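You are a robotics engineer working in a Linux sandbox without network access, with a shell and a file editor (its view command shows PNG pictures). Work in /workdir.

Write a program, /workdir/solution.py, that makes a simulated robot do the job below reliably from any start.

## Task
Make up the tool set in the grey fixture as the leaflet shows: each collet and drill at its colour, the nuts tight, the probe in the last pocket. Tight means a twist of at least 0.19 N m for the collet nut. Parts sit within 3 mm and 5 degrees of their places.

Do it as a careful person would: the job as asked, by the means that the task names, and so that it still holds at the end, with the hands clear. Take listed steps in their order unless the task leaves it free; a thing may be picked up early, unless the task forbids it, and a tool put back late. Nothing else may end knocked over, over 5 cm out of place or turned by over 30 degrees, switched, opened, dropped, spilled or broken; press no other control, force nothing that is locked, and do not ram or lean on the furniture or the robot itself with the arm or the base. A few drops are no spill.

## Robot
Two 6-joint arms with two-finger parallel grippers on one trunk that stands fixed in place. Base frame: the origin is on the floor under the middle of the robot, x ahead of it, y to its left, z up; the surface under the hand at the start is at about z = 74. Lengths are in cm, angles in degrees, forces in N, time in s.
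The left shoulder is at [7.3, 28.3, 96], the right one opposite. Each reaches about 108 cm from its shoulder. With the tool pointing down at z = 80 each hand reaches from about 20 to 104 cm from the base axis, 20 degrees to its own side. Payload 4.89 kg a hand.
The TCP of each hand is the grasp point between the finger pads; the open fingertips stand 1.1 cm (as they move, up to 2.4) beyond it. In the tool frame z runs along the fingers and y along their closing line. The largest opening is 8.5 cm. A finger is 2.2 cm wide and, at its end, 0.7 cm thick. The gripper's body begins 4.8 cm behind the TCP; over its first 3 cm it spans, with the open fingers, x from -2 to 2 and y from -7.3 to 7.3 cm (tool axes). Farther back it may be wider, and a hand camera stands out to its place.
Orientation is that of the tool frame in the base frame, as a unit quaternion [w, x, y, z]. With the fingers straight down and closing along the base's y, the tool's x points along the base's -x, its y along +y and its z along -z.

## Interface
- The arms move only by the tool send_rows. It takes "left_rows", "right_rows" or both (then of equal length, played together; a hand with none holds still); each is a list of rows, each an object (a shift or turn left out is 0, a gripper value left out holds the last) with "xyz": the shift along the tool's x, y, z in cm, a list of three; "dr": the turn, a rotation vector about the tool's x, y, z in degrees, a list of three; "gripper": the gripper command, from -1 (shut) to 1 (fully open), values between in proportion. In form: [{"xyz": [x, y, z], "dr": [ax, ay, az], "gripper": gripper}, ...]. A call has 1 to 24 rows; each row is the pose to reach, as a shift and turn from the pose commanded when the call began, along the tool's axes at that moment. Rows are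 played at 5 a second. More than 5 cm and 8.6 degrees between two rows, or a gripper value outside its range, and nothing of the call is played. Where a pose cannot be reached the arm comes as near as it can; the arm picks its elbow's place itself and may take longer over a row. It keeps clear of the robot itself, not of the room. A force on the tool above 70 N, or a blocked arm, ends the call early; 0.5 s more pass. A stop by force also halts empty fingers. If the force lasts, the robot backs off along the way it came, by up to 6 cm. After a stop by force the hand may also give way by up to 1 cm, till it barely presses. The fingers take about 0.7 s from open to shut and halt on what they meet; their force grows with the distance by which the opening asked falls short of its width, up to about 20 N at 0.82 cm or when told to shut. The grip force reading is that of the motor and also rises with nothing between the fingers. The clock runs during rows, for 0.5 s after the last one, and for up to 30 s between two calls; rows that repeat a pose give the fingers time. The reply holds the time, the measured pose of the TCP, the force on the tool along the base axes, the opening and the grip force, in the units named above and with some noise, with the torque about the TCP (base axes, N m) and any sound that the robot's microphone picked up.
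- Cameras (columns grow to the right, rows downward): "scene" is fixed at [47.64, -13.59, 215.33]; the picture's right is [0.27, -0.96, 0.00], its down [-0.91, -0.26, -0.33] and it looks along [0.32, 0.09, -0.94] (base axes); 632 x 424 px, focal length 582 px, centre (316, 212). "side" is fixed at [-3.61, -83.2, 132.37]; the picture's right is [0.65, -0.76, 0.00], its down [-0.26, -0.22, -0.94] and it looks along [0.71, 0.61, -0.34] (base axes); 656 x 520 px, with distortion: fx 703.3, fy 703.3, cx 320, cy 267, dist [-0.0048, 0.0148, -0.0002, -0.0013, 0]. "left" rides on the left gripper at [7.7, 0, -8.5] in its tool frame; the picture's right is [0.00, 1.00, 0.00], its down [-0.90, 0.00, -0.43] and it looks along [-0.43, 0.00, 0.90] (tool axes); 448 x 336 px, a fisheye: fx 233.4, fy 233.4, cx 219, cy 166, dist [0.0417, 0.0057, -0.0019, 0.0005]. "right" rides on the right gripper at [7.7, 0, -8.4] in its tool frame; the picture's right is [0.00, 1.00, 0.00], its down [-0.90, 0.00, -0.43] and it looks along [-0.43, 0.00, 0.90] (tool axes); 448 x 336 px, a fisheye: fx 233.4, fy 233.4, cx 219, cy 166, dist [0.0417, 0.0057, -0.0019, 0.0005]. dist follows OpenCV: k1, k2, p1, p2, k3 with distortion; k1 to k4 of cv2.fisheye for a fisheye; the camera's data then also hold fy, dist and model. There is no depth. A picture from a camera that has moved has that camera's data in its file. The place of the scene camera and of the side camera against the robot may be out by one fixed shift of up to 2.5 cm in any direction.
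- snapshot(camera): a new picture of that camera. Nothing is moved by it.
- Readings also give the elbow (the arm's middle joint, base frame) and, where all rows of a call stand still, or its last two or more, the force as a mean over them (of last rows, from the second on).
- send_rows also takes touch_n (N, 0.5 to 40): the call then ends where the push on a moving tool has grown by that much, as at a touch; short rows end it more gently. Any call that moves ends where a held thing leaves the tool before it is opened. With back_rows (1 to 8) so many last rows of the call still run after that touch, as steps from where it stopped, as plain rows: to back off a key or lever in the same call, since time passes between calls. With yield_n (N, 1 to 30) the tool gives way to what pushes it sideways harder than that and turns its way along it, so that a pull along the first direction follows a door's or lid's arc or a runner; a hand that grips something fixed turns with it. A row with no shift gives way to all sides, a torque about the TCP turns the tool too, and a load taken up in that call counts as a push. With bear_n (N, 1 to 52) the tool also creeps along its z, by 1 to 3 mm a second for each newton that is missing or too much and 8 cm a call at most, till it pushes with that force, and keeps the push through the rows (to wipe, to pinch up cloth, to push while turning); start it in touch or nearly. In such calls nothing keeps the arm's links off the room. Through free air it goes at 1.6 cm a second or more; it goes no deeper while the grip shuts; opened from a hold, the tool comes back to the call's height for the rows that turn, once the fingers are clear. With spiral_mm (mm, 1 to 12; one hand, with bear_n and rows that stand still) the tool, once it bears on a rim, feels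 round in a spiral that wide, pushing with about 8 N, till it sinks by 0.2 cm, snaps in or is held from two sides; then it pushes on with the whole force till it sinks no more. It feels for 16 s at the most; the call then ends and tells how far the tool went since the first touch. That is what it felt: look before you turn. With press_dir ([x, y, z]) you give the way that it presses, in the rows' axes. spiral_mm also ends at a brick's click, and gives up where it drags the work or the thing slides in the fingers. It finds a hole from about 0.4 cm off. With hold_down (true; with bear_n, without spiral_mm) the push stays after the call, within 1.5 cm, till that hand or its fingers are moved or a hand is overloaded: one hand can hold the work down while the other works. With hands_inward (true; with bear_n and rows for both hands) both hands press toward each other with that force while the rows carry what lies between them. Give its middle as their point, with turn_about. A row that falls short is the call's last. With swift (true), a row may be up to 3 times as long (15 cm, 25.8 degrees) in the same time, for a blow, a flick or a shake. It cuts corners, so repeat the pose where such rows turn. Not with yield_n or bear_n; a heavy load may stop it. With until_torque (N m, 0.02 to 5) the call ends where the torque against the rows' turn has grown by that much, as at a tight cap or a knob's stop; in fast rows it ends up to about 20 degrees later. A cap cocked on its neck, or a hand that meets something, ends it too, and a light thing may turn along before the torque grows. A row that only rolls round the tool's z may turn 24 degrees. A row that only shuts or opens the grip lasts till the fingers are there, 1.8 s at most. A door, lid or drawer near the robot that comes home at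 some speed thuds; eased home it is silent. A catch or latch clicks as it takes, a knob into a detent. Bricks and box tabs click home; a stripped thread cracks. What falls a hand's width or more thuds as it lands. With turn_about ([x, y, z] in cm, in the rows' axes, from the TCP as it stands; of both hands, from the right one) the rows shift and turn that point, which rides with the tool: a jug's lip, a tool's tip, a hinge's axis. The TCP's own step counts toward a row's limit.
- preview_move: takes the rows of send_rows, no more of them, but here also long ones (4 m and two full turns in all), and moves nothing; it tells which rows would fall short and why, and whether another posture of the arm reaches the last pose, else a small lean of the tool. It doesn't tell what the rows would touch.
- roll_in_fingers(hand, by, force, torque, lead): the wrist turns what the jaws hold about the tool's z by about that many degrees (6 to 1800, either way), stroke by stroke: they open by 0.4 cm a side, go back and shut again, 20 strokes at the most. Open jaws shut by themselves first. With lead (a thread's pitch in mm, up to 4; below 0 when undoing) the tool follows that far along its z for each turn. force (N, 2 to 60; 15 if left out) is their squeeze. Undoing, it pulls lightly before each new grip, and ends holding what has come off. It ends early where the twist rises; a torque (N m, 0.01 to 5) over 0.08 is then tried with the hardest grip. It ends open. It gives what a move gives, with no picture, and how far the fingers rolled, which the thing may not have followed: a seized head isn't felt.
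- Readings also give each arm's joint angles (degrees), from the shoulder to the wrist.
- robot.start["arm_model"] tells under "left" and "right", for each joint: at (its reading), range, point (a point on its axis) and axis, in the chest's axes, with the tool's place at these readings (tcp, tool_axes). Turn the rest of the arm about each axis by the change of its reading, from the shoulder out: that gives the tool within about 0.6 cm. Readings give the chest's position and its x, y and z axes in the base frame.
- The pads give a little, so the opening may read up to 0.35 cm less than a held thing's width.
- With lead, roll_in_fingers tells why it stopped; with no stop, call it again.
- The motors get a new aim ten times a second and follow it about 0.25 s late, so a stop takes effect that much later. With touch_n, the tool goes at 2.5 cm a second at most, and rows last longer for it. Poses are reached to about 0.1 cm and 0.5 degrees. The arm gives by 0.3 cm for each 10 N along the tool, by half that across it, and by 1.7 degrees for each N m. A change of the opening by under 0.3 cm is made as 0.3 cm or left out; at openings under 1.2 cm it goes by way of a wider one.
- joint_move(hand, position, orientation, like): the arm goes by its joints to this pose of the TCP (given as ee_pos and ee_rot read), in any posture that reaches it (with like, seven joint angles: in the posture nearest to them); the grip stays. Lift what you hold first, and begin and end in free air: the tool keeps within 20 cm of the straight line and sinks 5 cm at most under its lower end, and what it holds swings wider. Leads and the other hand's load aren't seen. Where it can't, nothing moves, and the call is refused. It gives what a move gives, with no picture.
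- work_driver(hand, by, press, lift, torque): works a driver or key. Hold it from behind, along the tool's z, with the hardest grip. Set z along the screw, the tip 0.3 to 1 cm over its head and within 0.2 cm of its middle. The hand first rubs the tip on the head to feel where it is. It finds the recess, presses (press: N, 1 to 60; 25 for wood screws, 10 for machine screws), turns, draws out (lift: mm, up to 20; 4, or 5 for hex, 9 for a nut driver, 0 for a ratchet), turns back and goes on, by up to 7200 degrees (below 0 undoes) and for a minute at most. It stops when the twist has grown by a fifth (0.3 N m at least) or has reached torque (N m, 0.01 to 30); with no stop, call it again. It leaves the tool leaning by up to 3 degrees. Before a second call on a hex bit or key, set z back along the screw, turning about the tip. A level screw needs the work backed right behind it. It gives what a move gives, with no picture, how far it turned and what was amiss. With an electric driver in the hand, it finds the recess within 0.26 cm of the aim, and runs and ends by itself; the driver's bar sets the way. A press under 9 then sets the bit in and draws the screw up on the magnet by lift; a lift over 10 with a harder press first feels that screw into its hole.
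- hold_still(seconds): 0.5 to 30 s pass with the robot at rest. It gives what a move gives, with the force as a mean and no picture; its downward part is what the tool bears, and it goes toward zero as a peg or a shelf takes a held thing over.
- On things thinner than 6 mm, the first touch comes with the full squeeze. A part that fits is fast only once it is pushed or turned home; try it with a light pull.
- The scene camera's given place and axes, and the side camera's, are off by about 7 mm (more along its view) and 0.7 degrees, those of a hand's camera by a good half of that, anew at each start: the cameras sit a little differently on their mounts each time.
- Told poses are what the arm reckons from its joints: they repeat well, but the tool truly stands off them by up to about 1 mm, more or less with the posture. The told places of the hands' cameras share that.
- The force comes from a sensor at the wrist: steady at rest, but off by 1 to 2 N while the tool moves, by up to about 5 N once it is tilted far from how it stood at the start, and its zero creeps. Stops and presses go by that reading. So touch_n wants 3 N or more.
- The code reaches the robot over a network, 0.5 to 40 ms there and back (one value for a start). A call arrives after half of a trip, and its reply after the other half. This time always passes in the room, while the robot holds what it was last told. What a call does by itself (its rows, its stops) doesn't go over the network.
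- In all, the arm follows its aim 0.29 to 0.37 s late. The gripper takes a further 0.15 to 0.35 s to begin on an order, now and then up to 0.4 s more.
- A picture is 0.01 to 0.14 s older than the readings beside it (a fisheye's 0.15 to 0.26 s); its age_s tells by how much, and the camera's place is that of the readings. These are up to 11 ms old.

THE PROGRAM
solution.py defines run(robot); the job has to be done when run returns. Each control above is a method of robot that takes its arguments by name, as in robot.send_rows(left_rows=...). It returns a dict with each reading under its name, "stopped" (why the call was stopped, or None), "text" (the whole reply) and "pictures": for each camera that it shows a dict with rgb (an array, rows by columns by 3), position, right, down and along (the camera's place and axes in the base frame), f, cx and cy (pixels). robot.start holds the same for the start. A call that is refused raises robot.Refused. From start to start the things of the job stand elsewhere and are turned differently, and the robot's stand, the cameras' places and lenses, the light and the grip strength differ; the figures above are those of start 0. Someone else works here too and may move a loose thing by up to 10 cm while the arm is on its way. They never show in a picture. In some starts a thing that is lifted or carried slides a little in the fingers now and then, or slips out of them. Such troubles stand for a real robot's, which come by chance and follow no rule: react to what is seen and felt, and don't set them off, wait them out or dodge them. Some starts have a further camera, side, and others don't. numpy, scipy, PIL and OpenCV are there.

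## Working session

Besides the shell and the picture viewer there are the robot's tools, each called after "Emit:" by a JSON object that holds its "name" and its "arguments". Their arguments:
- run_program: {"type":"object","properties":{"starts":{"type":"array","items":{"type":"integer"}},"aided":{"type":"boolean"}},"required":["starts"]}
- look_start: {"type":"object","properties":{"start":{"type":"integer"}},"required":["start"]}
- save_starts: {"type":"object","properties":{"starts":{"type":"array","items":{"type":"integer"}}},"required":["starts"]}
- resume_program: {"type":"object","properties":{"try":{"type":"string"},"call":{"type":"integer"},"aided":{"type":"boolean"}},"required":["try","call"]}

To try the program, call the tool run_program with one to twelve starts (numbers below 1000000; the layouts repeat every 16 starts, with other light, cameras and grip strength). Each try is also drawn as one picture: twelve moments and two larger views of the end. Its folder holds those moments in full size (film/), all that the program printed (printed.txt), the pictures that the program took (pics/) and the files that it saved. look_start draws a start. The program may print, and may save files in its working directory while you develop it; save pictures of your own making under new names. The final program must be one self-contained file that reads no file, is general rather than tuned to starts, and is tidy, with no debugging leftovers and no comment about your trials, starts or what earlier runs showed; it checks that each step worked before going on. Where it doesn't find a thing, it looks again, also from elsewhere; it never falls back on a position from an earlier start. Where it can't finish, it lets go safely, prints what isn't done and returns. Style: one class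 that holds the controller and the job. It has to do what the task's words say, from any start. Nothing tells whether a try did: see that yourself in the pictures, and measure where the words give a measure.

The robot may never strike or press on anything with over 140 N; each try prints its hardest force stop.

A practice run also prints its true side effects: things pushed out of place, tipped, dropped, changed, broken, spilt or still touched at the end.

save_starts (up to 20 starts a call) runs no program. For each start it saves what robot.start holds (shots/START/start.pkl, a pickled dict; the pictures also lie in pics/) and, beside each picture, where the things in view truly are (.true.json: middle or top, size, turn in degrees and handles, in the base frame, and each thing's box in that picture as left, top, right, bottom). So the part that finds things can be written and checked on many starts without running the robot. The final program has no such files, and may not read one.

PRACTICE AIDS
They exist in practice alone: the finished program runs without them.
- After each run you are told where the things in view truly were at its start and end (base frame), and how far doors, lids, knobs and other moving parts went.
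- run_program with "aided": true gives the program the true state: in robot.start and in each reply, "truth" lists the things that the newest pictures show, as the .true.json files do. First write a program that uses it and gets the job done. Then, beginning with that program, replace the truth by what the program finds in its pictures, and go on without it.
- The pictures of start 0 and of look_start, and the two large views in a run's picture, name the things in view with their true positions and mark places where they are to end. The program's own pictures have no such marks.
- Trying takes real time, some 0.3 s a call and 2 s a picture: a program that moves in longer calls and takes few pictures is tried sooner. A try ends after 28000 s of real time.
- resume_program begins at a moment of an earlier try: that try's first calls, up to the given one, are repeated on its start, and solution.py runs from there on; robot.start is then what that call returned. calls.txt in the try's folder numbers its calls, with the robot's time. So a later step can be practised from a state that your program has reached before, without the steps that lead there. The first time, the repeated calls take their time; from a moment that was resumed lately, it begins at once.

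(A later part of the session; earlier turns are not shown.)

View /workdir/v/a.png

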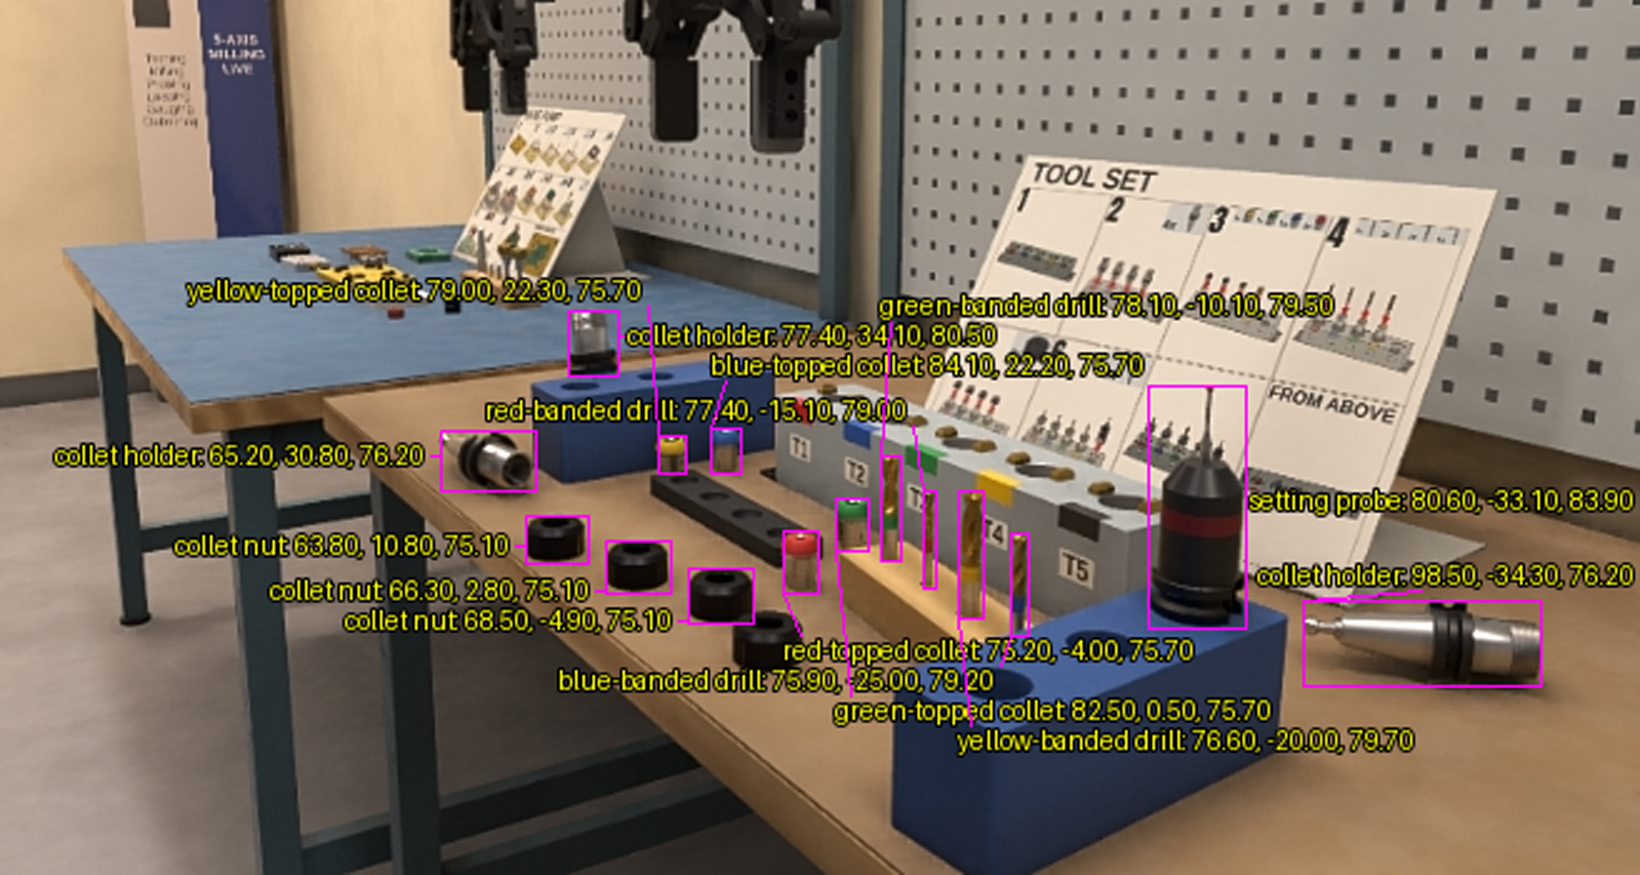

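```bash
cd /workdir; cat > fx.py <<'E'
import pickle,cv2,numpy as np,sys,json
S={i:pickle.load(open(f'shots/{i}/start.pkl','rb')) for i in range(16)}
def ortho(p,z=81.5,s=5):
    xs=np.arange(115,55,-1/s); ys=np.arange(62,-66,-1/s)
    X,Y=np.meshgrid(xs,ys,indexing='ij')
    P=np.stack([X,Y,np.full_like(X,z)],-1)-p['position']
    d=P@p['along']
    u=p['cx']+p['f']*(P@p['right'])/d; v=p['cy']+p['f']*(P@p['down'])/d
    return cv2.remap(p['rgb'],u.astype('f4'),v.astype('f4'),cv2.INTER_CUBIC)
for i in range(16):
    o=ortho(S[i]['pictures']['scene']).astype('f4').mean(2)
    k=np.zeros((31,201),'f4')
    for j in range(5):
        cv2.circle(k,(20+40*j,15),13,1,-1); cv2.circle(k,(20+40*j,15),8,-1.6,-1)
    r=cv2.matchTemplate(o,k,cv2.TM_CCOEFF_NORMED)
    y,x=np.unravel_index(r.argmax(),r.shape)
    X=115-(y+15)/5; Y=62-(x+100)/5
    print(i,round(r.max(),2),X,Y,[round(min(np.hypot(X-6,Y+16-8*j-s*42) for s in(1,-1)),1) for j in range(5)])
E
python3 fx.py; MUJOCO_GL=osmesa python3 -c "
import mujoco;print(mujoco.__version__)
m=mujoco.MjModel.from_xml_string('<mujoco><worldbody><geom size=\"1\"/></worldbody></mujoco>');r=mujoco.Renderer(m);print('ok')" 2>&1 | tail -1
```

```text
0 0.64 90.8 0.3999999999999986 [np.float64(88.6), np.float64(91.2), np.float64(94.5), np.float64(91.5), np.float64(88.8)]
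1 0.65 94.8 1.7999999999999972 [np.float64(92.0), np.float64(94.5), np.float64(97.5), np.float64(95.7), np.float64(93.0)]
2 0.61 90.4 -8.400000000000006 [np.float64(91.1), np.float64(94.1), np.float64(90.8), np.float64(88.2), np.float64(86.2)]
3 0.61 93.0 -28.0 [np.float64(92.0), np.float64(89.7), np.float64(88.1), np.float64(87.2), np.float64(87.0)]
4 0.62 93.0 2.6000000000000014 [np.float64(90.1), np.float64(92.5), np.float64(95.5), np.float64(94.4), np.float64(91.6)]
5 0.65 89.8 -0.20000000000000284 [np.float64(87.8), np.float64(90.5), np.float64(93.6), np.float64(90.4), np.float64(87.7)]
6 0.64 88.8 -3.0 [np.float64(87.7), np.float64(90.7), np.float64(91.5), np.float64(88.4), np.float64(85.9)]
7 0.59 91.4 -6.200000000000003 [np.float64(91.3), np.float64(94.4), np.float64(92.6), np.float64(89.8), np.float64(87.7)]
8 0.61 90.6 -3.0 [np.float64(89.4), np.float64(92.3), np.float64(93.2), np.float64(90.1), np.float64(87.7)]
9 0.61 90.6 -8.0 [np.float64(91.2), np.float64(94.5), np.float64(91.2), np.float64(88.5), np.float64(86.5)]
10 0.62 90.2 -2.200000000000003 [np.float64(88.8), np.float64(91.7), np.float64(93.1), np.float64(90.0), np.float64(87.5)]
11 0.66 89.2 -3.799999999999997 [np.float64(88.4), np.float64(91.4), np.float64(91.6), np.float64(88.5), np.float64(86.1)]
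12 0.59 91.2 -2.799999999999997 [np.float64(89.9), np.float64(92.8), np.float64(93.8), np.float64(90.7), np.float64(88.3)]
13 0.65 90.4 8.600000000000001 [np.float64(86.2), np.float64(88.1), np.float64(90.8), np.float64(94.0), np.float64(91.2)]
14 0.59 90.2 -13.200000000000003 [np.float64(92.9), np.float64(91.9), np.float64(89.0), np.float64(86.7), np.float64(85.2)]
15 0.58 96.4 6.0 [np.float64(92.6), np.float64(94.6), np.float64(97.3), np.float64(98.9), np.float64(95.9)]
AttributeError: 'NoneType' object has no attribute 'glGetError'
```

```bash
mkdir -p /workdir/dev && cd /workdir && cat > dev/x0.py <<'E'
import numpy as np, cv2, pickle, time
from scipy.spatial.transform import Rotation as Rot
def rot(axis,deg): 
    a=np.asarray(axis,float); return Rot.from_rotvec(a/np.linalg.norm(a)*np.radians(deg)).as_matrix()
def toolR(az,tilt):
    # az: azimuth of tool +x (camera side) ; tilt>0 camera on top
    a=np.radians(az); t=np.radians(tilt)
    e=np.array([np.cos(a),np.sin(a),0]); up=np.array([0,0,1.])
    z=np.sin(t)*e-np.cos(t)*up; x=np.cos(t)*e+np.sin(t)*up
    return np.stack([x,np.cross(z,x),z],1)
def ik(side,p,R,flip=False):
    s=1 if side=='left' else -1
    w=np.asarray(p)-24.2*R[:,2]-np.array([6,42*s,96])
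    w=w*[1,s,1]; z=R[:,2]*[1,s,1]; x=R[:,0]*[1,s,1]
    r=np.hypot(w[0],w[1]); a=np.arctan2(w[1],w[0])+np.arcsin(13.35/r)
    e=np.array([np.cos(a),np.sin(a),0]); l=np.array([-np.sin(a),np.cos(a),0])
    q5=np.arccos(np.clip(-z@l,-1,1))*(-1 if flip else 1)
    d=np.cross(l,z)/-np.sin(q5)
    u=np.array([w@e-10*(d@e),w[2]-10*d[2]]); L=np.hypot(*u)
    c=(L*L-42.5**2-39.2**2)/(2*42.5*39.2)
    q3=np.arccos(np.clip(c,-1,1)); q1=np.arctan2(u[0],u[1])-np.arctan2(39.2*np.sin(q3),42.5+39.2*np.cos(q3))
    q4=q1+q3+np.pi/2-np.arctan2(d@e,d[2])
    q6=np.arctan2(np.cross(-d,x)@-z,-d@x)
    q=np.degrees([-a,q1,q3,q4,q5,q6]); q[3]=(q[3]+76)%360-76
    return q,81.7-L
class X:
    def __init__(s,robot):
        s.r=robot; s.last=robot.start; s.log=[]; s.cmd={h:s.meas(h) for h in('left','right')}; s.truth=robot.start.get('truth')
    def meas(s,h):
        q=s.last[h+'_ee_rot']; return np.array(s.last[h+'_ee_pos']),Rot.from_quat([*q[1:],q[0]]).as_matrix()
    def call(s,name,**k):
        t=time.time(); r=getattr(s.r,name)(**k)
        if 'left_ee_pos' in r: s.last=r
        s.dt=time.time()-t
        return r
    def move(s,h,p,R=None,g=None,step=4.5,turn=8,hold=0,**k):
        p0,R0=s.cmd[h]; R=R0 if R is None else R; p=np.asarray(p,float)
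        rv=Rot.from_matrix(R0.T@R).as_rotvec(degrees=True)
        n=max(1,int(np.ceil(max(np.linalg.norm(p-p0)/step,np.linalg.norm(rv)/turn))))
        P=[(p0+(p-p0)*i/n,R0@Rot.from_rotvec(rv*i/n,degrees=True).as_matrix()) for i in range(1,n+1)]
        P+=[P[-1]]*hold
        return s.path(h,P,g,**k)
    def path(s,h,P,g=None,**k):
        for i in range(0,len(P),24):
            p0,R0=s.cmd[h]
            rows=[dict(xyz=(R0.T@(p-p0)).tolist(),dr=Rot.from_matrix(R0.T@R).as_rotvec(degrees=True).tolist()) for p,R in P[i:i+24]]
            if g is not None:
                for r in rows: r['gripper']=g/4.25-1
            r=s.call('send_rows',**{h+'_rows':rows},**k)
            s.cmd[h]=P[i:i+24][-1]
            if r['stopped'] or 'bear_n' in k or 'yield_n' in k:
                s.cmd[h]=s.meas(h)
            if r['stopped']: print('STOP',r['stopped']); break
        return r
    def jm(s,h,p,R):
        q,m=ik(h,p,R); x=Rot.from_matrix(R).as_quat()
        r=s.call('joint_move',hand=h,position=list(map(float,p)),orientation=[x[3],*x[:3]],like=[q[0],q[1],0,*q[2:]])
        s.cmd[h]=(np.array(p,float),R)
        print('jm',np.round(q,1),round(m,1),r[h+'_joint angles'],round(s.dt,1),r['t'],r['stopped'])
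        return r
    def grip(s,h,g):
        return s.move(h,s.cmd[h][0],g=g,hold=2)
    def snap(s,c,tag=''):
        r=s.call('snapshot',camera=c)
        s.log.append(dict(tag=tag,cam=c,pic=dict(r['pictures'][c]),read={k:v for k,v in s.last.items() if k not in('pictures','truth')},truth=r.get('truth')))
        return r
    def st(s,h,tag=''):
        r=s.last; print(tag,'t',r['t'],'p',r[h+'_ee_pos'],'err',np.round(s.meas(h)[0]-s.cmd[h][0],2),'F',r[h+'_wrist_force'],'T',r[h+'_torque'],'w',r[h+'_grip_width'],r[h+'_grasp_force'],r['stopped'])
    def save(s): pickle.dump(s.log,open('log.pkl','wb'))
    def look(s,h,target,az,tilt,dist,tag=''):
        R=toolR(az,tilt); along=R@[-.43,0,.903]
        p=np.array(target)-dist*along-R@[7.7,0,-8.45]
        q,m=ik(h,p,R)
        if m<0.3 or abs(q[5])>174: print('unreach',tag,q,m); return
        q0=s.last[h+'_joint angles']
        if abs(q0[6]-q[5])>100: s.jm(h,p,R)
        else: s.move(h,p,R)
        s.st(h,tag); print('  dt',round(s.dt,1),np.round(q,1),s.last[h+'_joint angles'])
        s.snap(h,tag)
E
cat > /tmp/t.py <<'E'
exec(open('/workdir/dev/x0.py').read())
print(ik('left',[66.9,34.22,107.61],toolR(180,0)),ik('right',[59.09,-23.59,104.87],toolR(180,0)))
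print(toolR(180,0))
for az in (0,-20,-40,-60,-90,160,140): 
  for t in (0,30,45): print(az,t,*[np.round(x,1) for x in ik('left',[91,0,87],toolR(az,t if abs(az)<100 else -t))])
E
python3 /tmp/t.py
cat dev/x0.py > solution.py; cat >> solution.py <<'E'
def run(robot):
    x=X(robot); print(robot.start.keys()); print(robot.start['truth'])
    r=x.move('left',[66,36,105]); print(x.dt,r.keys(),r['text'],{k:type(v) for k,v in r['pictures'].items()})
    r=x.snap('left'); print(x.dt,r.keys(),r['text'])
    x.move('right',[55,-45,105])
    x.look('left',[87.5,41.2,76.2],180,-10,20,'holder')
    x.look('left',[87.5,41.2,76.2],120,0,17,'holder')
    x.move('left',[80,35,102])
    x.look('left',[94.4,23.9,76.3],60,25,21,'holder')
    x.look('left',[91,16,81.5],20,25,17,'fix')
    x.look('left',[91,8,81.5],10,25,17,'fix')
    x.look('left',[91,0,81.5],0,30,17,'fix')
    x.look('left',[80,8,76],10,20,19,'collets')
    x.look('left',[72,0,76],10,20,17,'collets')
    x.look('left',[68,13.6,76],10,20,16,'nut')
    x.move('left',[65,20,100])
    x.look('left',[77,4,76],150,-15,22,'collets')
    x.look('left',[91,10,81],150,-30,18,'fix')
    x.move('left',[60,40,105],toolR(180,0))
    x.look('right',[77.4,-15,81],180,-25,20,'drills')
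    x.look('right',[88.2,-27.1,76.2],180,-15,22,'holder')
    x.look('right',[103.5,-37.5,76.2],180,-30,24,'probe')
    x.move('right',[80,-35,105],toolR(180,0))
    x.look('right',[103.5,-37.5,76.2],-20,45,20,'probe')
    x.move('right',[70,-35,105],toolR(-20,25))
    x.look('right',[77.4,-15,81],-20,25,20,'drills')
    x.save()
E
```

```text
(array([-5.27886247, 15.10530482, 82.54942193, 97.65472675, 90.        ,
       -5.27886247]), np.float64(20.259348978287214)) (array([  5.38119565,   8.6831905 ,  94.50407931, 103.18726982,
        90.        ,   5.38119565]), np.float64(26.191191734769028))
[[-1.0000000e+00  1.2246468e-16 -0.0000000e+00]
 [ 1.2246468e-16  1.0000000e+00  0.0000000e+00]
 [ 0.0000000e+00  0.0000000e+00 -1.0000000e+00]]
0 0 [  18.2   79.7    0.    79.7   90.  -161.8] -3.5
0 30 [  20.8   61.4   48.1  137.9  100.2 -161.8] 7.1
0 45 [  22.1   61.1   58.3  162.2  105.4 -164. ] 10.3
-20 0 [ 18.2  79.7   0.   79.7  90.  178.2] -3.5
-20 30 [ 17.9  59.6  52.2 141.8  89.  178.2] 8.3
-20 45 [ 17.8  59.   63.2 167.1  88.4 178.4] 12.1
-40 0 [ 18.2  79.7   0.   79.7  90.  158.2] -3.5
-40 30 [ 15.1  59.5  51.7 138.9  77.8 158.1] 8.2
-40 45 [ 13.5  58.8  62.9 163.5  71.6 160.6] 12.0
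-60 0 [ 18.2  79.7   0.   79.7  90.  138.2] -3.5
-60 30 [ 12.7  61.4  46.4 129.2  68.5 136.8] 6.6
-60 45 [ 10.1  60.4  57.4 150.6  57.3 140. ] 10.0
-90 0 [ 18.2  79.7   0.   79.7  90.  108.2] -3.5
-90 30 [ 10.9  70.7  24.  100.9  60.6 102.5] 1.8
-90 45 [  7.7  68.3  34.9 110.8  45.5 100.8] 3.8
160 0 [18.2 79.7  0.  79.7 90.  -1.8] -3.5
160 30 [ 17.9  59.6  52.2 141.8  89.   -1.8] 8.3
160 45 [ 17.8  59.   63.2 167.1  88.4  -1.6] 12.1
140 0 [ 18.2  79.7   0.   79.7  90.  -21.8] -3.5
140 30 [ 15.1  59.5  51.7 138.9  77.8 -21.9] 8.2
140 45 [ 13.5  58.8  62.9 163.5  71.6 -19.4] 12.0
```

Emit:
{"name": "run_program", "arguments": {"starts": [0], "aided": true}}

```text
start 0: the program ran to its end; ended at 45 s after 40 calls; force stops 0; side effects: none; picture: runs/003_start0/film.png
truly, at the start (base frame, cm): collet holder middle [106.5, 30.6, 76.2], turned 78.0 degrees; red-topped collet middle [77.4, 5.5, 76.2], turned -90.0 degrees; red-banded drill middle [77.5, -13.3, 79.0], turned -92.0 degrees; collet holder middle [94.4, 23.9, 76.3], turned -75.0 degrees; blue-topped collet middle [81.7, 19.1, 75.7], turned -152.0 degrees; blue-banded drill middle [77.0, -23.3, 79.2], turned -92.0 degrees; collet holder middle [87.5, 41.2, 76.2], turned -91.0 degrees; green-topped collet middle [72.5, -1.9, 75.1], turned -97.0 degrees; green-banded drill middle [77.7, -8.3, 79.5], turned -92.0 degrees; collet holder middle [88.2, -27.1, 76.2], turned -1.0 degrees; yellow-topped collet middle [83.4, 4.8, 75.7], turned 6.0 degrees; yellow-banded drill middle [77.3, -18.3, 79.7], turned -92.0 degrees; setting probe middle [103.5, -37.5, 76.1], turned 57.0 degrees; collet nut middle [68.1, 13.6, 75.1], turned 124.0 degrees; collet nut middle [68.0, 3.1, 75.1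], turned -85.0 degrees; collet nut middle [70.0, -9.2, 75.1], turned -86.0 degrees
truly, at the end (base frame, cm): collet holder middle [106.5, 30.6, 76.2], turned 78.0 degrees; red-topped collet middle [77.4, 5.5, 76.2], turned -90.0 degrees; red-banded drill middle [77.5, -13.3, 79.0], turned -92.0 degrees; collet holder middle [94.4, 23.9, 76.3], turned -75.0 degrees; blue-topped collet middle [81.7, 19.1, 75.7], turned -152.0 degrees; blue-banded drill middle [77.0, -23.3, 79.2], turned -92.0 degrees; collet holder middle [87.5, 41.2, 76.2], turned -91.0 degrees; green-topped collet middle [72.5, -1.9, 75.1], turned -97.0 degrees; green-banded drill middle [77.7, -8.3, 79.5], turned -92.0 degrees; collet holder middle [88.2, -27.1, 76.2], turned -1.0 degrees; yellow-topped collet middle [83.4, 4.8, 75.7], turned 6.0 degrees; yellow-banded drill middle [77.3, -18.3, 79.7], turned -92.0 degrees; setting probe middle [103.5, -37.5, 76.1], turned 57.0 degrees; collet nut middle [68.1, 13.6, 75.1], turned 124.0 degrees; collet nut middle [68.0, 3.1, 75.1], turned -85.0 degrees; collet nut middle [70.0, -9.2, 75.1], turned -86.0 degrees
1, -0.9, -1.6] T [0.08, -0.11, 0.07] w 8.53 0.0 None
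  dt 0.2 [  21.8   56.1   58.4  142.6  100.7 -160.9] [21.8, 56.1, 0.0, 58.4, 142.4, 100.9, -161.0]
collets t 17.1 p [77.5, 7.56, 84.32] err [-0.    0.   -0.02] F [0.4, -0.5, -0.9] T [0.07, 0.0, 0.03] w 8.53 0.0 None
  dt 0.3 [  19.    44.5   80.1  142.3   99.5 -152.5] [18.9, 44.4, 0.0, 80.4, 142.8, 99.6, -152.8]
collets t 18.4 p [69.26, -0.5, 82.33] err [-0.05 -0.03 -0.02] F [0.6, -0.9, -0.7] T [0.11, 0.05, 0.04] w 8.53 0.0 None
  dt 0.3 [  27.6   43.3   85.7  145.   102.  -144.1] [27.6, 43.3, 0.0, 85.8, 145.2, 102.2, -144.3]
nut t 19.9 p [65.21, 13.13, 81.39] err [-0.01  0.02  0.03] F [0.1, -0.8, -1.0] T [0.12, -0.04, 0.05] w 8.53 0.0 None
  dt 0.3 [  17.7   33.6  107.1  158.6   99.2 -153.7] [17.6, 33.6, 0.0, 107.2, 158.8, 99.1, -154.0]
jm [ 16.8  38.1  86.1 138.8  86.6 -12.8] 21.9 [16.8, 38.1, 0.0, 86.2, 138.9, 86.5, -12.6] 0.7 25.3 None
collets t 25.3 p [72.95, 6.29, 86.56] err [-0.02 -0.04 -0.01] F [0.2, 0.1, 0.6] T [-0.02, 0.06, -0.01] w 8.53 0.1 None
  dt 0.7 [ 16.8  38.1  86.1 138.8  86.6 -12.8] [16.8, 38.1, 0.0, 86.2, 138.9, 86.5, -12.6]
fix t 26.9 p [87.57, 12.0, 87.74] err [-0.02  0.03  0.  ] F [0.9, 0.2, -0.5] T [-0.07, 0.08, -0.02] w 8.53 0.1 None
  dt 0.3 [  8.4  48.   73.4 149.7  79.4 -18.9] [8.3, 48.0, 0.0, 73.3, 149.3, 79.3, -18.8]
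drills t 32.1 p [72.56, -14.98, 89.34] err [0.04 0.02 0.01] F [-1.0, -0.5, 0.3] T [0.03, -0.1, 0.0] w 8.53 0.0 None
  dt 0.5 [ 13.3  31.1  99.1 154.6  95.6  12.1] [13.3, 31.1, 0.0, 98.9, 154.1, 95.6, 12.1]
holder t 33.6 p [83.57, -27.09, 86.76] err [ 0.02  0.01 -0.01] F [-1.1, 0.1, -0.4] T [-0.04, -0.16, -0.02] w 8.53 0.0 None
  dt 0.3 [  1.2  41.8  79.2 135.9  90.3   1.2] [1.2, 41.8, 0.0, 79.2, 136.0, 90.2, 1.1]
probe t 35.3 p [94.58, -37.52, 86.32] err [-0.04 -0.02 -0.02] F [-0.8, -0.3, 0.0] T [-0.03, -0.08, -0.03] w 8.53 0.1 None
  dt 0.3 [ -6.7  51.4  69.6 150.8  86.7  -5.8] [-6.7, 51.3, 0.0, 69.6, 150.6, 86.8, -5.8]
jm [  -0.7   59.9   66.8  170.   103.5 -166.1] 13.5 [-0.7, 59.9, 0.0, 66.8, 170.1, 103.5, -166.2] 0.7 41.3 None
probe t 41.3 p [97.73, -35.42, 83.61] err [ 0.02 -0.03 -0.02] F [-1.1, -1.3, 0.0] T [0.04, -0.09, 0.13] w 8.53 0.1 None
  dt 0.7 [  -0.7   59.9   66.8  170.   103.5 -166.1] [-0.7, 59.9, 0.0, 66.8, 170.1, 103.5, -166.2]
drills t 45.5 p [74.36, -13.88, 90.08] err [ 0.01  0.01 -0.01] F [0.2, -1.1, -0.2] T [0.08, 0.02, 0.04] w 8.53 0.1 None
  dt 0.4 [  16.7   34.3   90.9  145.7  104.6 -145.9] [16.7, 34.3, 0.0, 90.9, 145.7, 104.7, -146.1]
```

```bash
cd /workdir; ls runs/003_start0 runs/003_start0/pics | head -30; cut -c1-600 runs/003_start0/printed.txt | head -60 | grep -v "^[lr].*_\|^chest"; tail -5 runs/003_start0/calls.txt | cut -c1-200; cat > dev/sheet.py <<'E'
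import pickle,cv2,numpy as np,sys
L=pickle.load(open(sys.argv[1]+'/log.pkl','rb'))
idx=eval(sys.argv[2]); s=float(sys.argv[3]); nc=int(sys.argv[4])
ims=[]
for i in idx:
    if i>=len(L): break
    a=cv2.resize(L[i]['pic']['rgb'],(int(448*s),int(336*s)),interpolation=cv2.INTER_CUBIC)
    cv2.putText(a,f"{i} {L[i]['tag']}",(5,20),0,.6,(255,255,0),2); ims.append(a)
while len(ims)%nc: ims.append(ims[0]*0)
cv2.imwrite('v/a.png',np.vstack([np.hstack(ims[k:k+nc]) for k in range(0,len(ims),nc)])[...,::-1])
E
python3 dev/sheet.py runs/003_start0 "range(1,17)" 1 4
```

```text
runs/003_start0:
calls.txt
film
film.png
log.pkl
pics
printed.txt
solution.py

runs/003_start0/pics:
000_left.json
000_left.png
000_right.json
000_right.png
000_scene.json
000_scene.png
000_side.json
000_side.png
002_left.json
002_left.png
006_left.json
006_left.png
008_left.json
008_left.png
012_left.json
012_left.png
014_left.json
014_left.png
016_left.json
016_left.png
dict_keys(['stopped', 'text', 't', 'left_ee_pos', 'left_ee_rot', 'left_wrist_force', 'left_torque', 'left_grip_width', 'left_grasp_force', 'left_joint angles', 'left_elbow', 'right_ee_pos', 'right_ee_rot', 'right_wrist_force', 'right_torque', 'right_grip_width', 'right_grasp_force', 'right_joint angles', 'right_elbow', 'chest position', 'chest axes', 'truth', 'pictures', 'arm_model'])
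[{'name': 'collet holder', 'centre': [106.5, 30.6, 76.2], 'size': [4.3, 4.6, 12.4], 'yaw': 78.0, 'tilt': 90, 'foot_top_z': [74.0, 78.3]}, {'name': 'red-topped collet', 'centre': [77.4, 5.5, 76.2], 'size': [2.5, 2.5, 3.5], 'yaw': -90.0, 'tilt': 0, 'foot_top_z': [74.5, 78.0]}, {'name': 'red-banded drill', 'centre': [77.5, -13.3, 79.0], 'size': [0.6, 0.6, 8.8], 'yaw': -92.0, 'tilt': 0, 'foot_top_z': [74.6, 83.4]}, {'name': 'collet holder', 'centre': [94.4, 23.9, 76.3], 'size': [4.3, 4.6, 12.4], 'yaw': -75.0, 'tilt': 90, 'foot_top_z': [73.7, 78.9]}, {'name': 'blue-topped collet', 'centre': [81.7, 
0.2863037586212158 dict_keys(['stopped', 'text', 't', 'left_ee_pos', 'left_ee_rot', 'left_wrist_force', 'left_torque', 'left_grip_width', 'left_grasp_force', 'left_joint angles', 'left_elbow', 'right_ee_pos', 'right_ee_rot', 'right_wrist_force', 'right_torque', 'right_grip_width', 'right_grasp_force', 'right_joint angles', 'right_elbow', "left joints allow a turn about the tool's z of", 'chest position', 'chest axes', 'truth', 'pictures']) t: 1.6
left joints allow a turn about the tool's z of: [160.0, -180.0]
0.390716552734375 dict_keys(['stopped', 'text', 'taken', 'truth', 'pictures']) taken
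holder t 5.4 p [84.96, 41.18, 85.55] err [ 0.02 -0.02  0.04] F [-0.3, 0.1, -0.7] T [-0.04, -0.07, 0.01] w 8.53 0.1 None
  dt 0.4 [ -9.7  43.8  75.2 128.9  88.3  -9.5] [-9.7, 43.9, 0.0, 75.0, 128.6, 88.4, -9.6]
holder t 7.7 p [87.73, 40.84, 83.13] err [ 0.04 -0.02  0.03] F [0.1, 0.1, -0.6] T [-0.04, 0.02, 0.0] w 8.53 0.0 None
  dt 0.4 [ -8.6  53.2  57.9 111.1  90.  -68.6] [-8.6, 53.2, 0.0, 58.0, 111.2, 89.9, -68.7]
holder t 11.9 p [92.79, 21.05, 86.36] err [ 0.01 -0.05 -0.03] F [-0.6, -1.0, -2.2] T [0.24, -0.16, -0.01] w 8.53 0.1 None
  dt 0.5 [  11.2   62.7   40.   111.3  113.6 -110.6] [11.2, 62.8, 0.0, 39.7, 110.9, 113.6, -110.5]
fix t 13.6 p [87.95, 14.89, 87.58] err [ 0.02  0.01 -0.01] F [-0.1, -0.6, -1.2] T [0.11, -0.1, 0.02] w 8.53 0.0 None
  dt 0.3 [  13.2   50.5   65.4  137.2  103.4 -149.4] [13.2, 50.5, 0.0, 65.4, 137.3, 103.6, -149.4]
fix t 14.7 p [87.78, 7.4, 87.63] err [ 0.   -0.03  0.04] F [0.3, -0.8, -1.1] T [0.09, -0.03, 0.08] w 8.53 0.1 None
  dt 0.2 [  17.3   53.4   60.2  136.1  101.2 -154.9] [17.4, 53.4, 0.0, 60.0, 135.9, 101.6, -154.7]
fix t 15.8 p [87.15, -0.02, 87.25] err [-0.06 -0.02 -0.03] F [0.1, -0.9, -1.6] T [0.08, -0.11, 0.07] w 8.53 0.0 None
  dt 0.2 [  21.8   56.1   58.4  142.6  100.7 -160.9] [21.8, 56.1, 0.0, 58.4, 142.4, 100.9, -161.0]
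collets t 17.1 p [77.5, 7.56, 84.32] err [-0.    0.   -0.02] F [0.4, -0.5, -0.9] T [0.07, 0.0, 0.03] w 8.53 0.0 None
  dt 0.3 [  19.    44.5   80.1  142.3   99.5 -152.5] [18.9, 44.4, 0.0, 80.4, 142.8, 99.6, -152.8]
collets t 18.4 p [69.26, -0.5, 82.33] err [-0.05 -0.03 -0.02] F [0.6, -0.9, -0.7] T [0.11, 0.05, 0.04] w 8.53 0.0 None
  dt 0.3 [  27.6   43.3   85.7  145.   102.  -144.1] [27.6, 43.3, 0.0, 85.8, 145.2, 102.2, -144.3]
nut t 19.9 p [65.21, 13.13, 81.39] err [-0.01  0.02  0.03] F [0.1, -0.8, -1.0] T [0.12, -0.04, 0.05] w 8.53 0.0 None
  dt 0.3 [  17.7   33.6  107.1  158.6   99.2 -153.7] [17.6, 33.6, 0.0, 107.2, 158.8, 99.1, -154.0]
jm [ 16.8  38.1  86.1 138.8  86.6 -12.8] 21.9 [16.8, 38.1, 0.0, 86.2, 138.9, 86.5, -12.6] 0.7 25.3 None
collets t 25.3 p [72.95, 6.29, 86.56] err [-0.02 -0.04 -0.01] F [0.2, 0.1, 0.6] T [-0.02, 0.06, -0.01] w 8.53 0.1 None
  dt 0.7 [ 16.8  38.1  86.1 138.8  86.6 -12.8] [16.8, 38.1, 0.0, 86.2, 138.9, 86.5, -12.6]
fix t 26.9 p [87.57, 12.0, 87.74] err [-0.02  0.03  0.  ] F [0.9, 0.2, -0.5] T [-0.07, 0.08, -0.02] w 8.53 0.1 None
  dt 0.3 [  8.4  48.   73.4 149.7  79.4 -18.9] [8.3, 48.0, 0.0, 73.3, 149.3, 79.3, -18.8]
drills t 32.1 p [72.56, -14.98, 89.34] err [0.04 0.02 0.01] F [-1.0, -0.5, 0.3] T [0.03, -0.1, 0.0] w 8.53 0.0 None
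  dt 0.5 [ 13.3  31.1  99.1 154.6  95.6  12.1] [13.3, 31.1, 0.0, 98.9, 154.1, 95.6, 12.1]
holder t 33.6 p [83.57, -27.09, 86.76] err [ 0.02  0.01 -0.01] F [-1.1, 0.1, -0.4] T [-0.04, -0.16, -0.02] w 8.53 0.0 None
  dt 0.3 [  1.2  41.8  79.2 135.9  90.3   1.2] [1.2, 41.8, 0.0, 79.2, 136.0, 90.2, 1.1]
probe t 35.3 p [94.58, -37.52, 86.32] err [-0.04 -0.02 -0.02] F [-0.8, -0.3, 0.0] T [-0.03, -0.08, -0.03] w 8.53 0.1 None
  dt 0.3 [ -6.7  51.4  69.6 150.8  86.7  -5.8] [-6.7, 51.3, 0.0, 69.6, 150.6, 86.8, -5.8]
jm [  -0.7   59.9   66.8  170.   103.5 -166.1] 13.5 [-0.7, 59.9, 0.0, 66.8, 170.1, 103.5, -166.2] 0.7 41.3 None
probe t 41.3 p [97.73, -35.42, 83.61] err [ 0.02 -0.03 -0.02] F [-1.1, -1.3, 0.0] T [0.04, -0.09, 0.13] w 8.53 0.1 None
  dt 0.7 [  -0.7   59.9   66.8  170.   103.5 -166.1] [-0.7, 59.9, 0.0, 66.8, 170.1, 103.5, -166.2]
drills t 45.5 p [74.36, -13.88, 90.08] err [ 0.01  0.01 -0.01] F [0.2, -1.1, -0.2] T [0.08, 0.02, 0.04] w 8.53 0.1 None
  dt 0.4 [  16.7   34.3   90.9  145.7  104.6 -145.9] [16.7, 34.3, 0.0, 90.9, 145.7, 104.7, -146.1]
36 41.3 s joint_move
37 41.3 s snapshot
38 43.6 s send_rows
39 45.5 s send_rows
40 45.5 s snapshot
```

View /workdir/v/a.png

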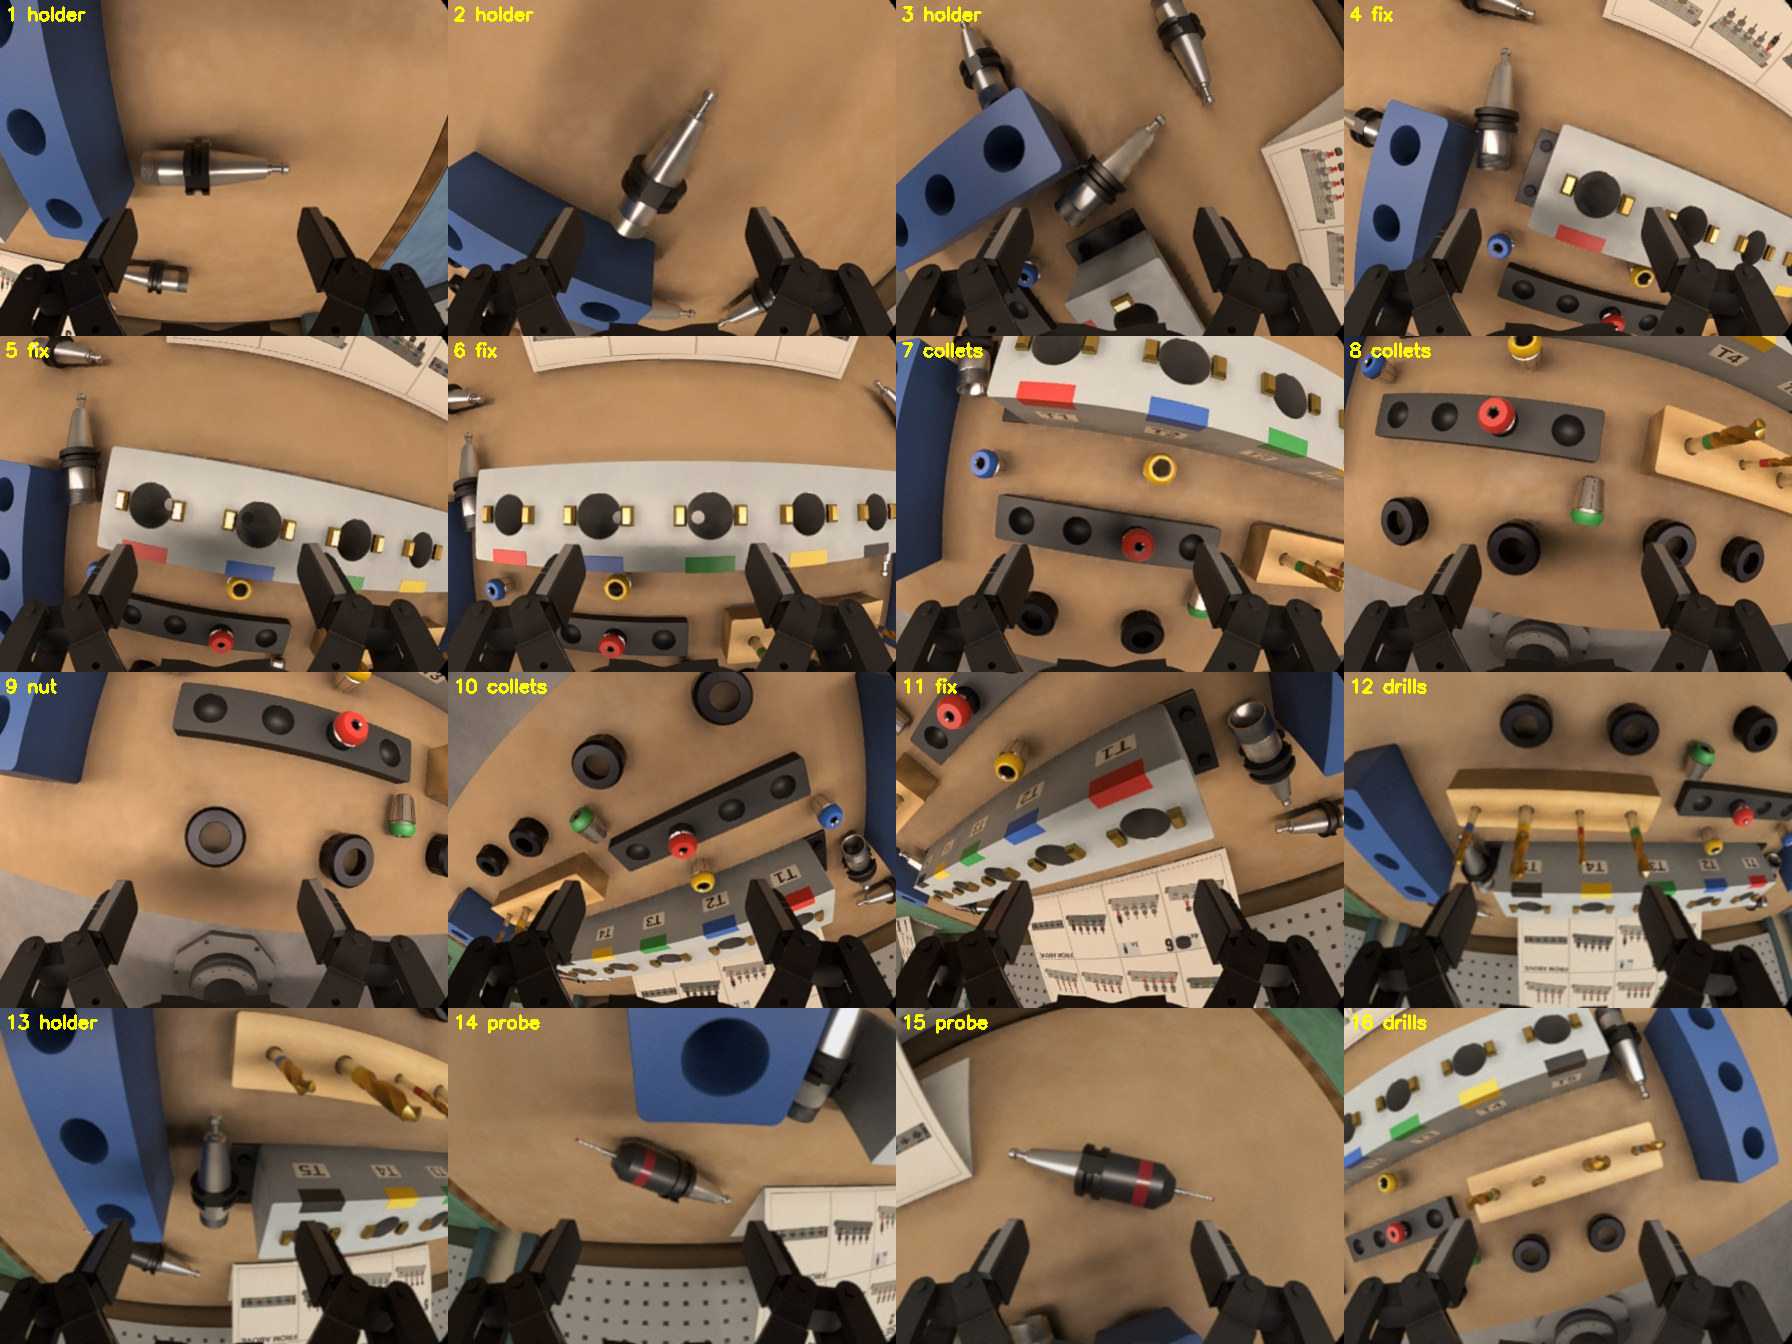

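```bash
cd /workdir; cat > /tmp/z.py <<'E'
import pickle,cv2,numpy as np
L=pickle.load(open('runs/003_start0/log.pkl','rb'))
def c(i,x,y,w=180,h=130,s=3.3): return cv2.resize(L[i]['pic']['rgb'][y-h//2:y+h//2,x-w//2:x+w//2],None,fx=s,fy=s,interpolation=cv2.INTER_CUBIC)
im=[c(1,215,166),c(2,220,166),c(4,260,200),c(11,350,80),c(8,220,150),c(15,210,166),c(13,320,70),c(12,220,160),c(10,150,110)]
cv2.imwrite('v/a.png',np.vstack([np.hstack(im[k:k+3]) for k in (0,3,6)])[...,::-1])
E
python3 /tmp/z.py
```

```text
(no output)
```

View /workdir/v/a.png

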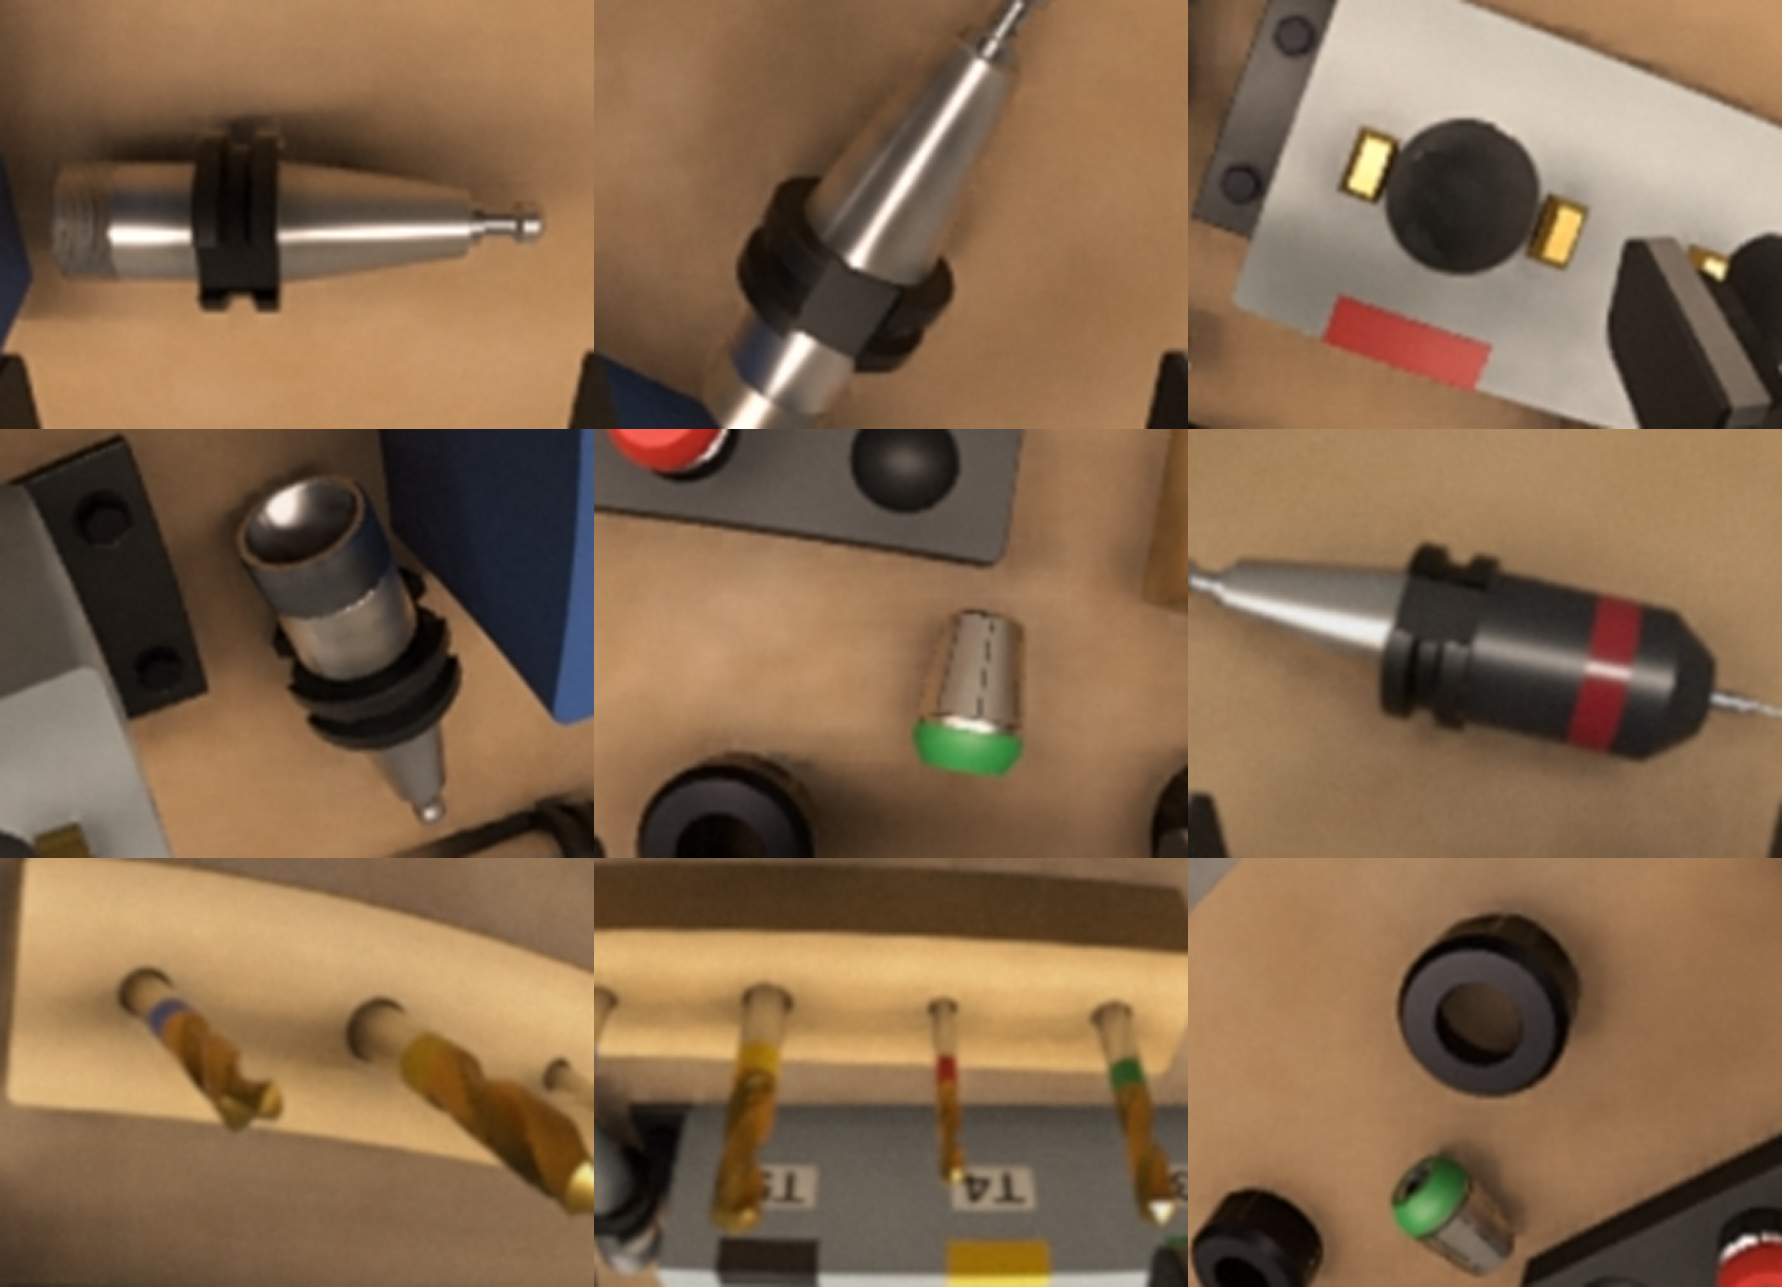

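```bash
cd /workdir; cat dev/x0.py > solution.py; cat >> solution.py <<'E'
def run(robot):
    import sys
    sys.stdout=open('out.txt','w')
    x=X(robot)
    p=robot.start['pictures']['scene']
    xs=np.arange(115,55,-.2); ys=np.arange(62,-66,-.2)
    Xg,Y=np.meshgrid(xs,ys,indexing='ij')
    P=np.stack([Xg,Y,np.full_like(Xg,81.5)],-1)-p['position']; d=P@p['along']
    o=cv2.remap(p['rgb'],(p['cx']+p['f']*(P@p['right'])/d).astype('f4'),(p['cy']+p['f']*(P@p['down'])/d).astype('f4'),cv2.INTER_CUBIC).astype('f4').mean(2)
    k=np.zeros((31,201),'f4')
    for j in range(5):
        cv2.circle(k,(20+40*j,15),13,1,-1); cv2.circle(k,(20+40*j,15),8,-1.6,-1)
    r=cv2.matchTemplate(o,k,cv2.TM_CCOEFF_NORMED); y,xx=np.unravel_index(r.argmax(),r.shape)
    F=np.array([115-(y+15)/5,62-(xx+100)/5,81.5]); print(F)
    for h,s in(('left',1),('right',-1)):
        o='right' if s>0 else 'left'
        x.move(o,[55,-s*50,105])
        x.move(h,[75,s*30,105]); 
        for dy,az,t,dist in [(12,180,-10,26),(8,150,-25,24),(8,110,-10,24),(12,70,15,24),(14,20,25,22),(8,10,25,22),(0,0,35,22),(8,0,25,30),(8,0,45,22),(12,10,25,18)]:
            x.look(h,F+[0,s*dy,0],s*az,s*0+t,dist,'fix')
        x.move(h,[75,s*30,105])
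        x.jm(h,[80,s*30,105],toolR(s*-40,25))
        for dy,az,t,dist in [(8,-40,25,22),(12,-80,20,22),(4,-60,40,22),(14,-120,0,25)]:
            x.look(h,F+[0,s*dy,0],s*az,s*0+t,dist,'fix')
        x.move(h,[80,s*55,100],toolR(180,10))
        for g in (8.5,6,4,2,0):
            x.grip(h,g); x.snap(h,'finger')
        x.grip(h,8.5)
    x.move('left',[72,12,102],toolR(90,0))
    x.move('right',[65,-30,105],toolR(180,0))
    x.move('left',[72,12,102],toolR(-90+180,0))
    x.look('right',[72,12,107],-90,-64.5,27,'grip')
    for g in (5,2.5,0):
        x.grip('left',g); x.snap('right','grip')
    x.move('left',[72,12,102],toolR(180,0)); x.snap('right','grip')
    x.move('left',[72,22,95],toolR(180,0)); x.snap('right','grip')
    x.save()
E
```

```text
(no output)
```

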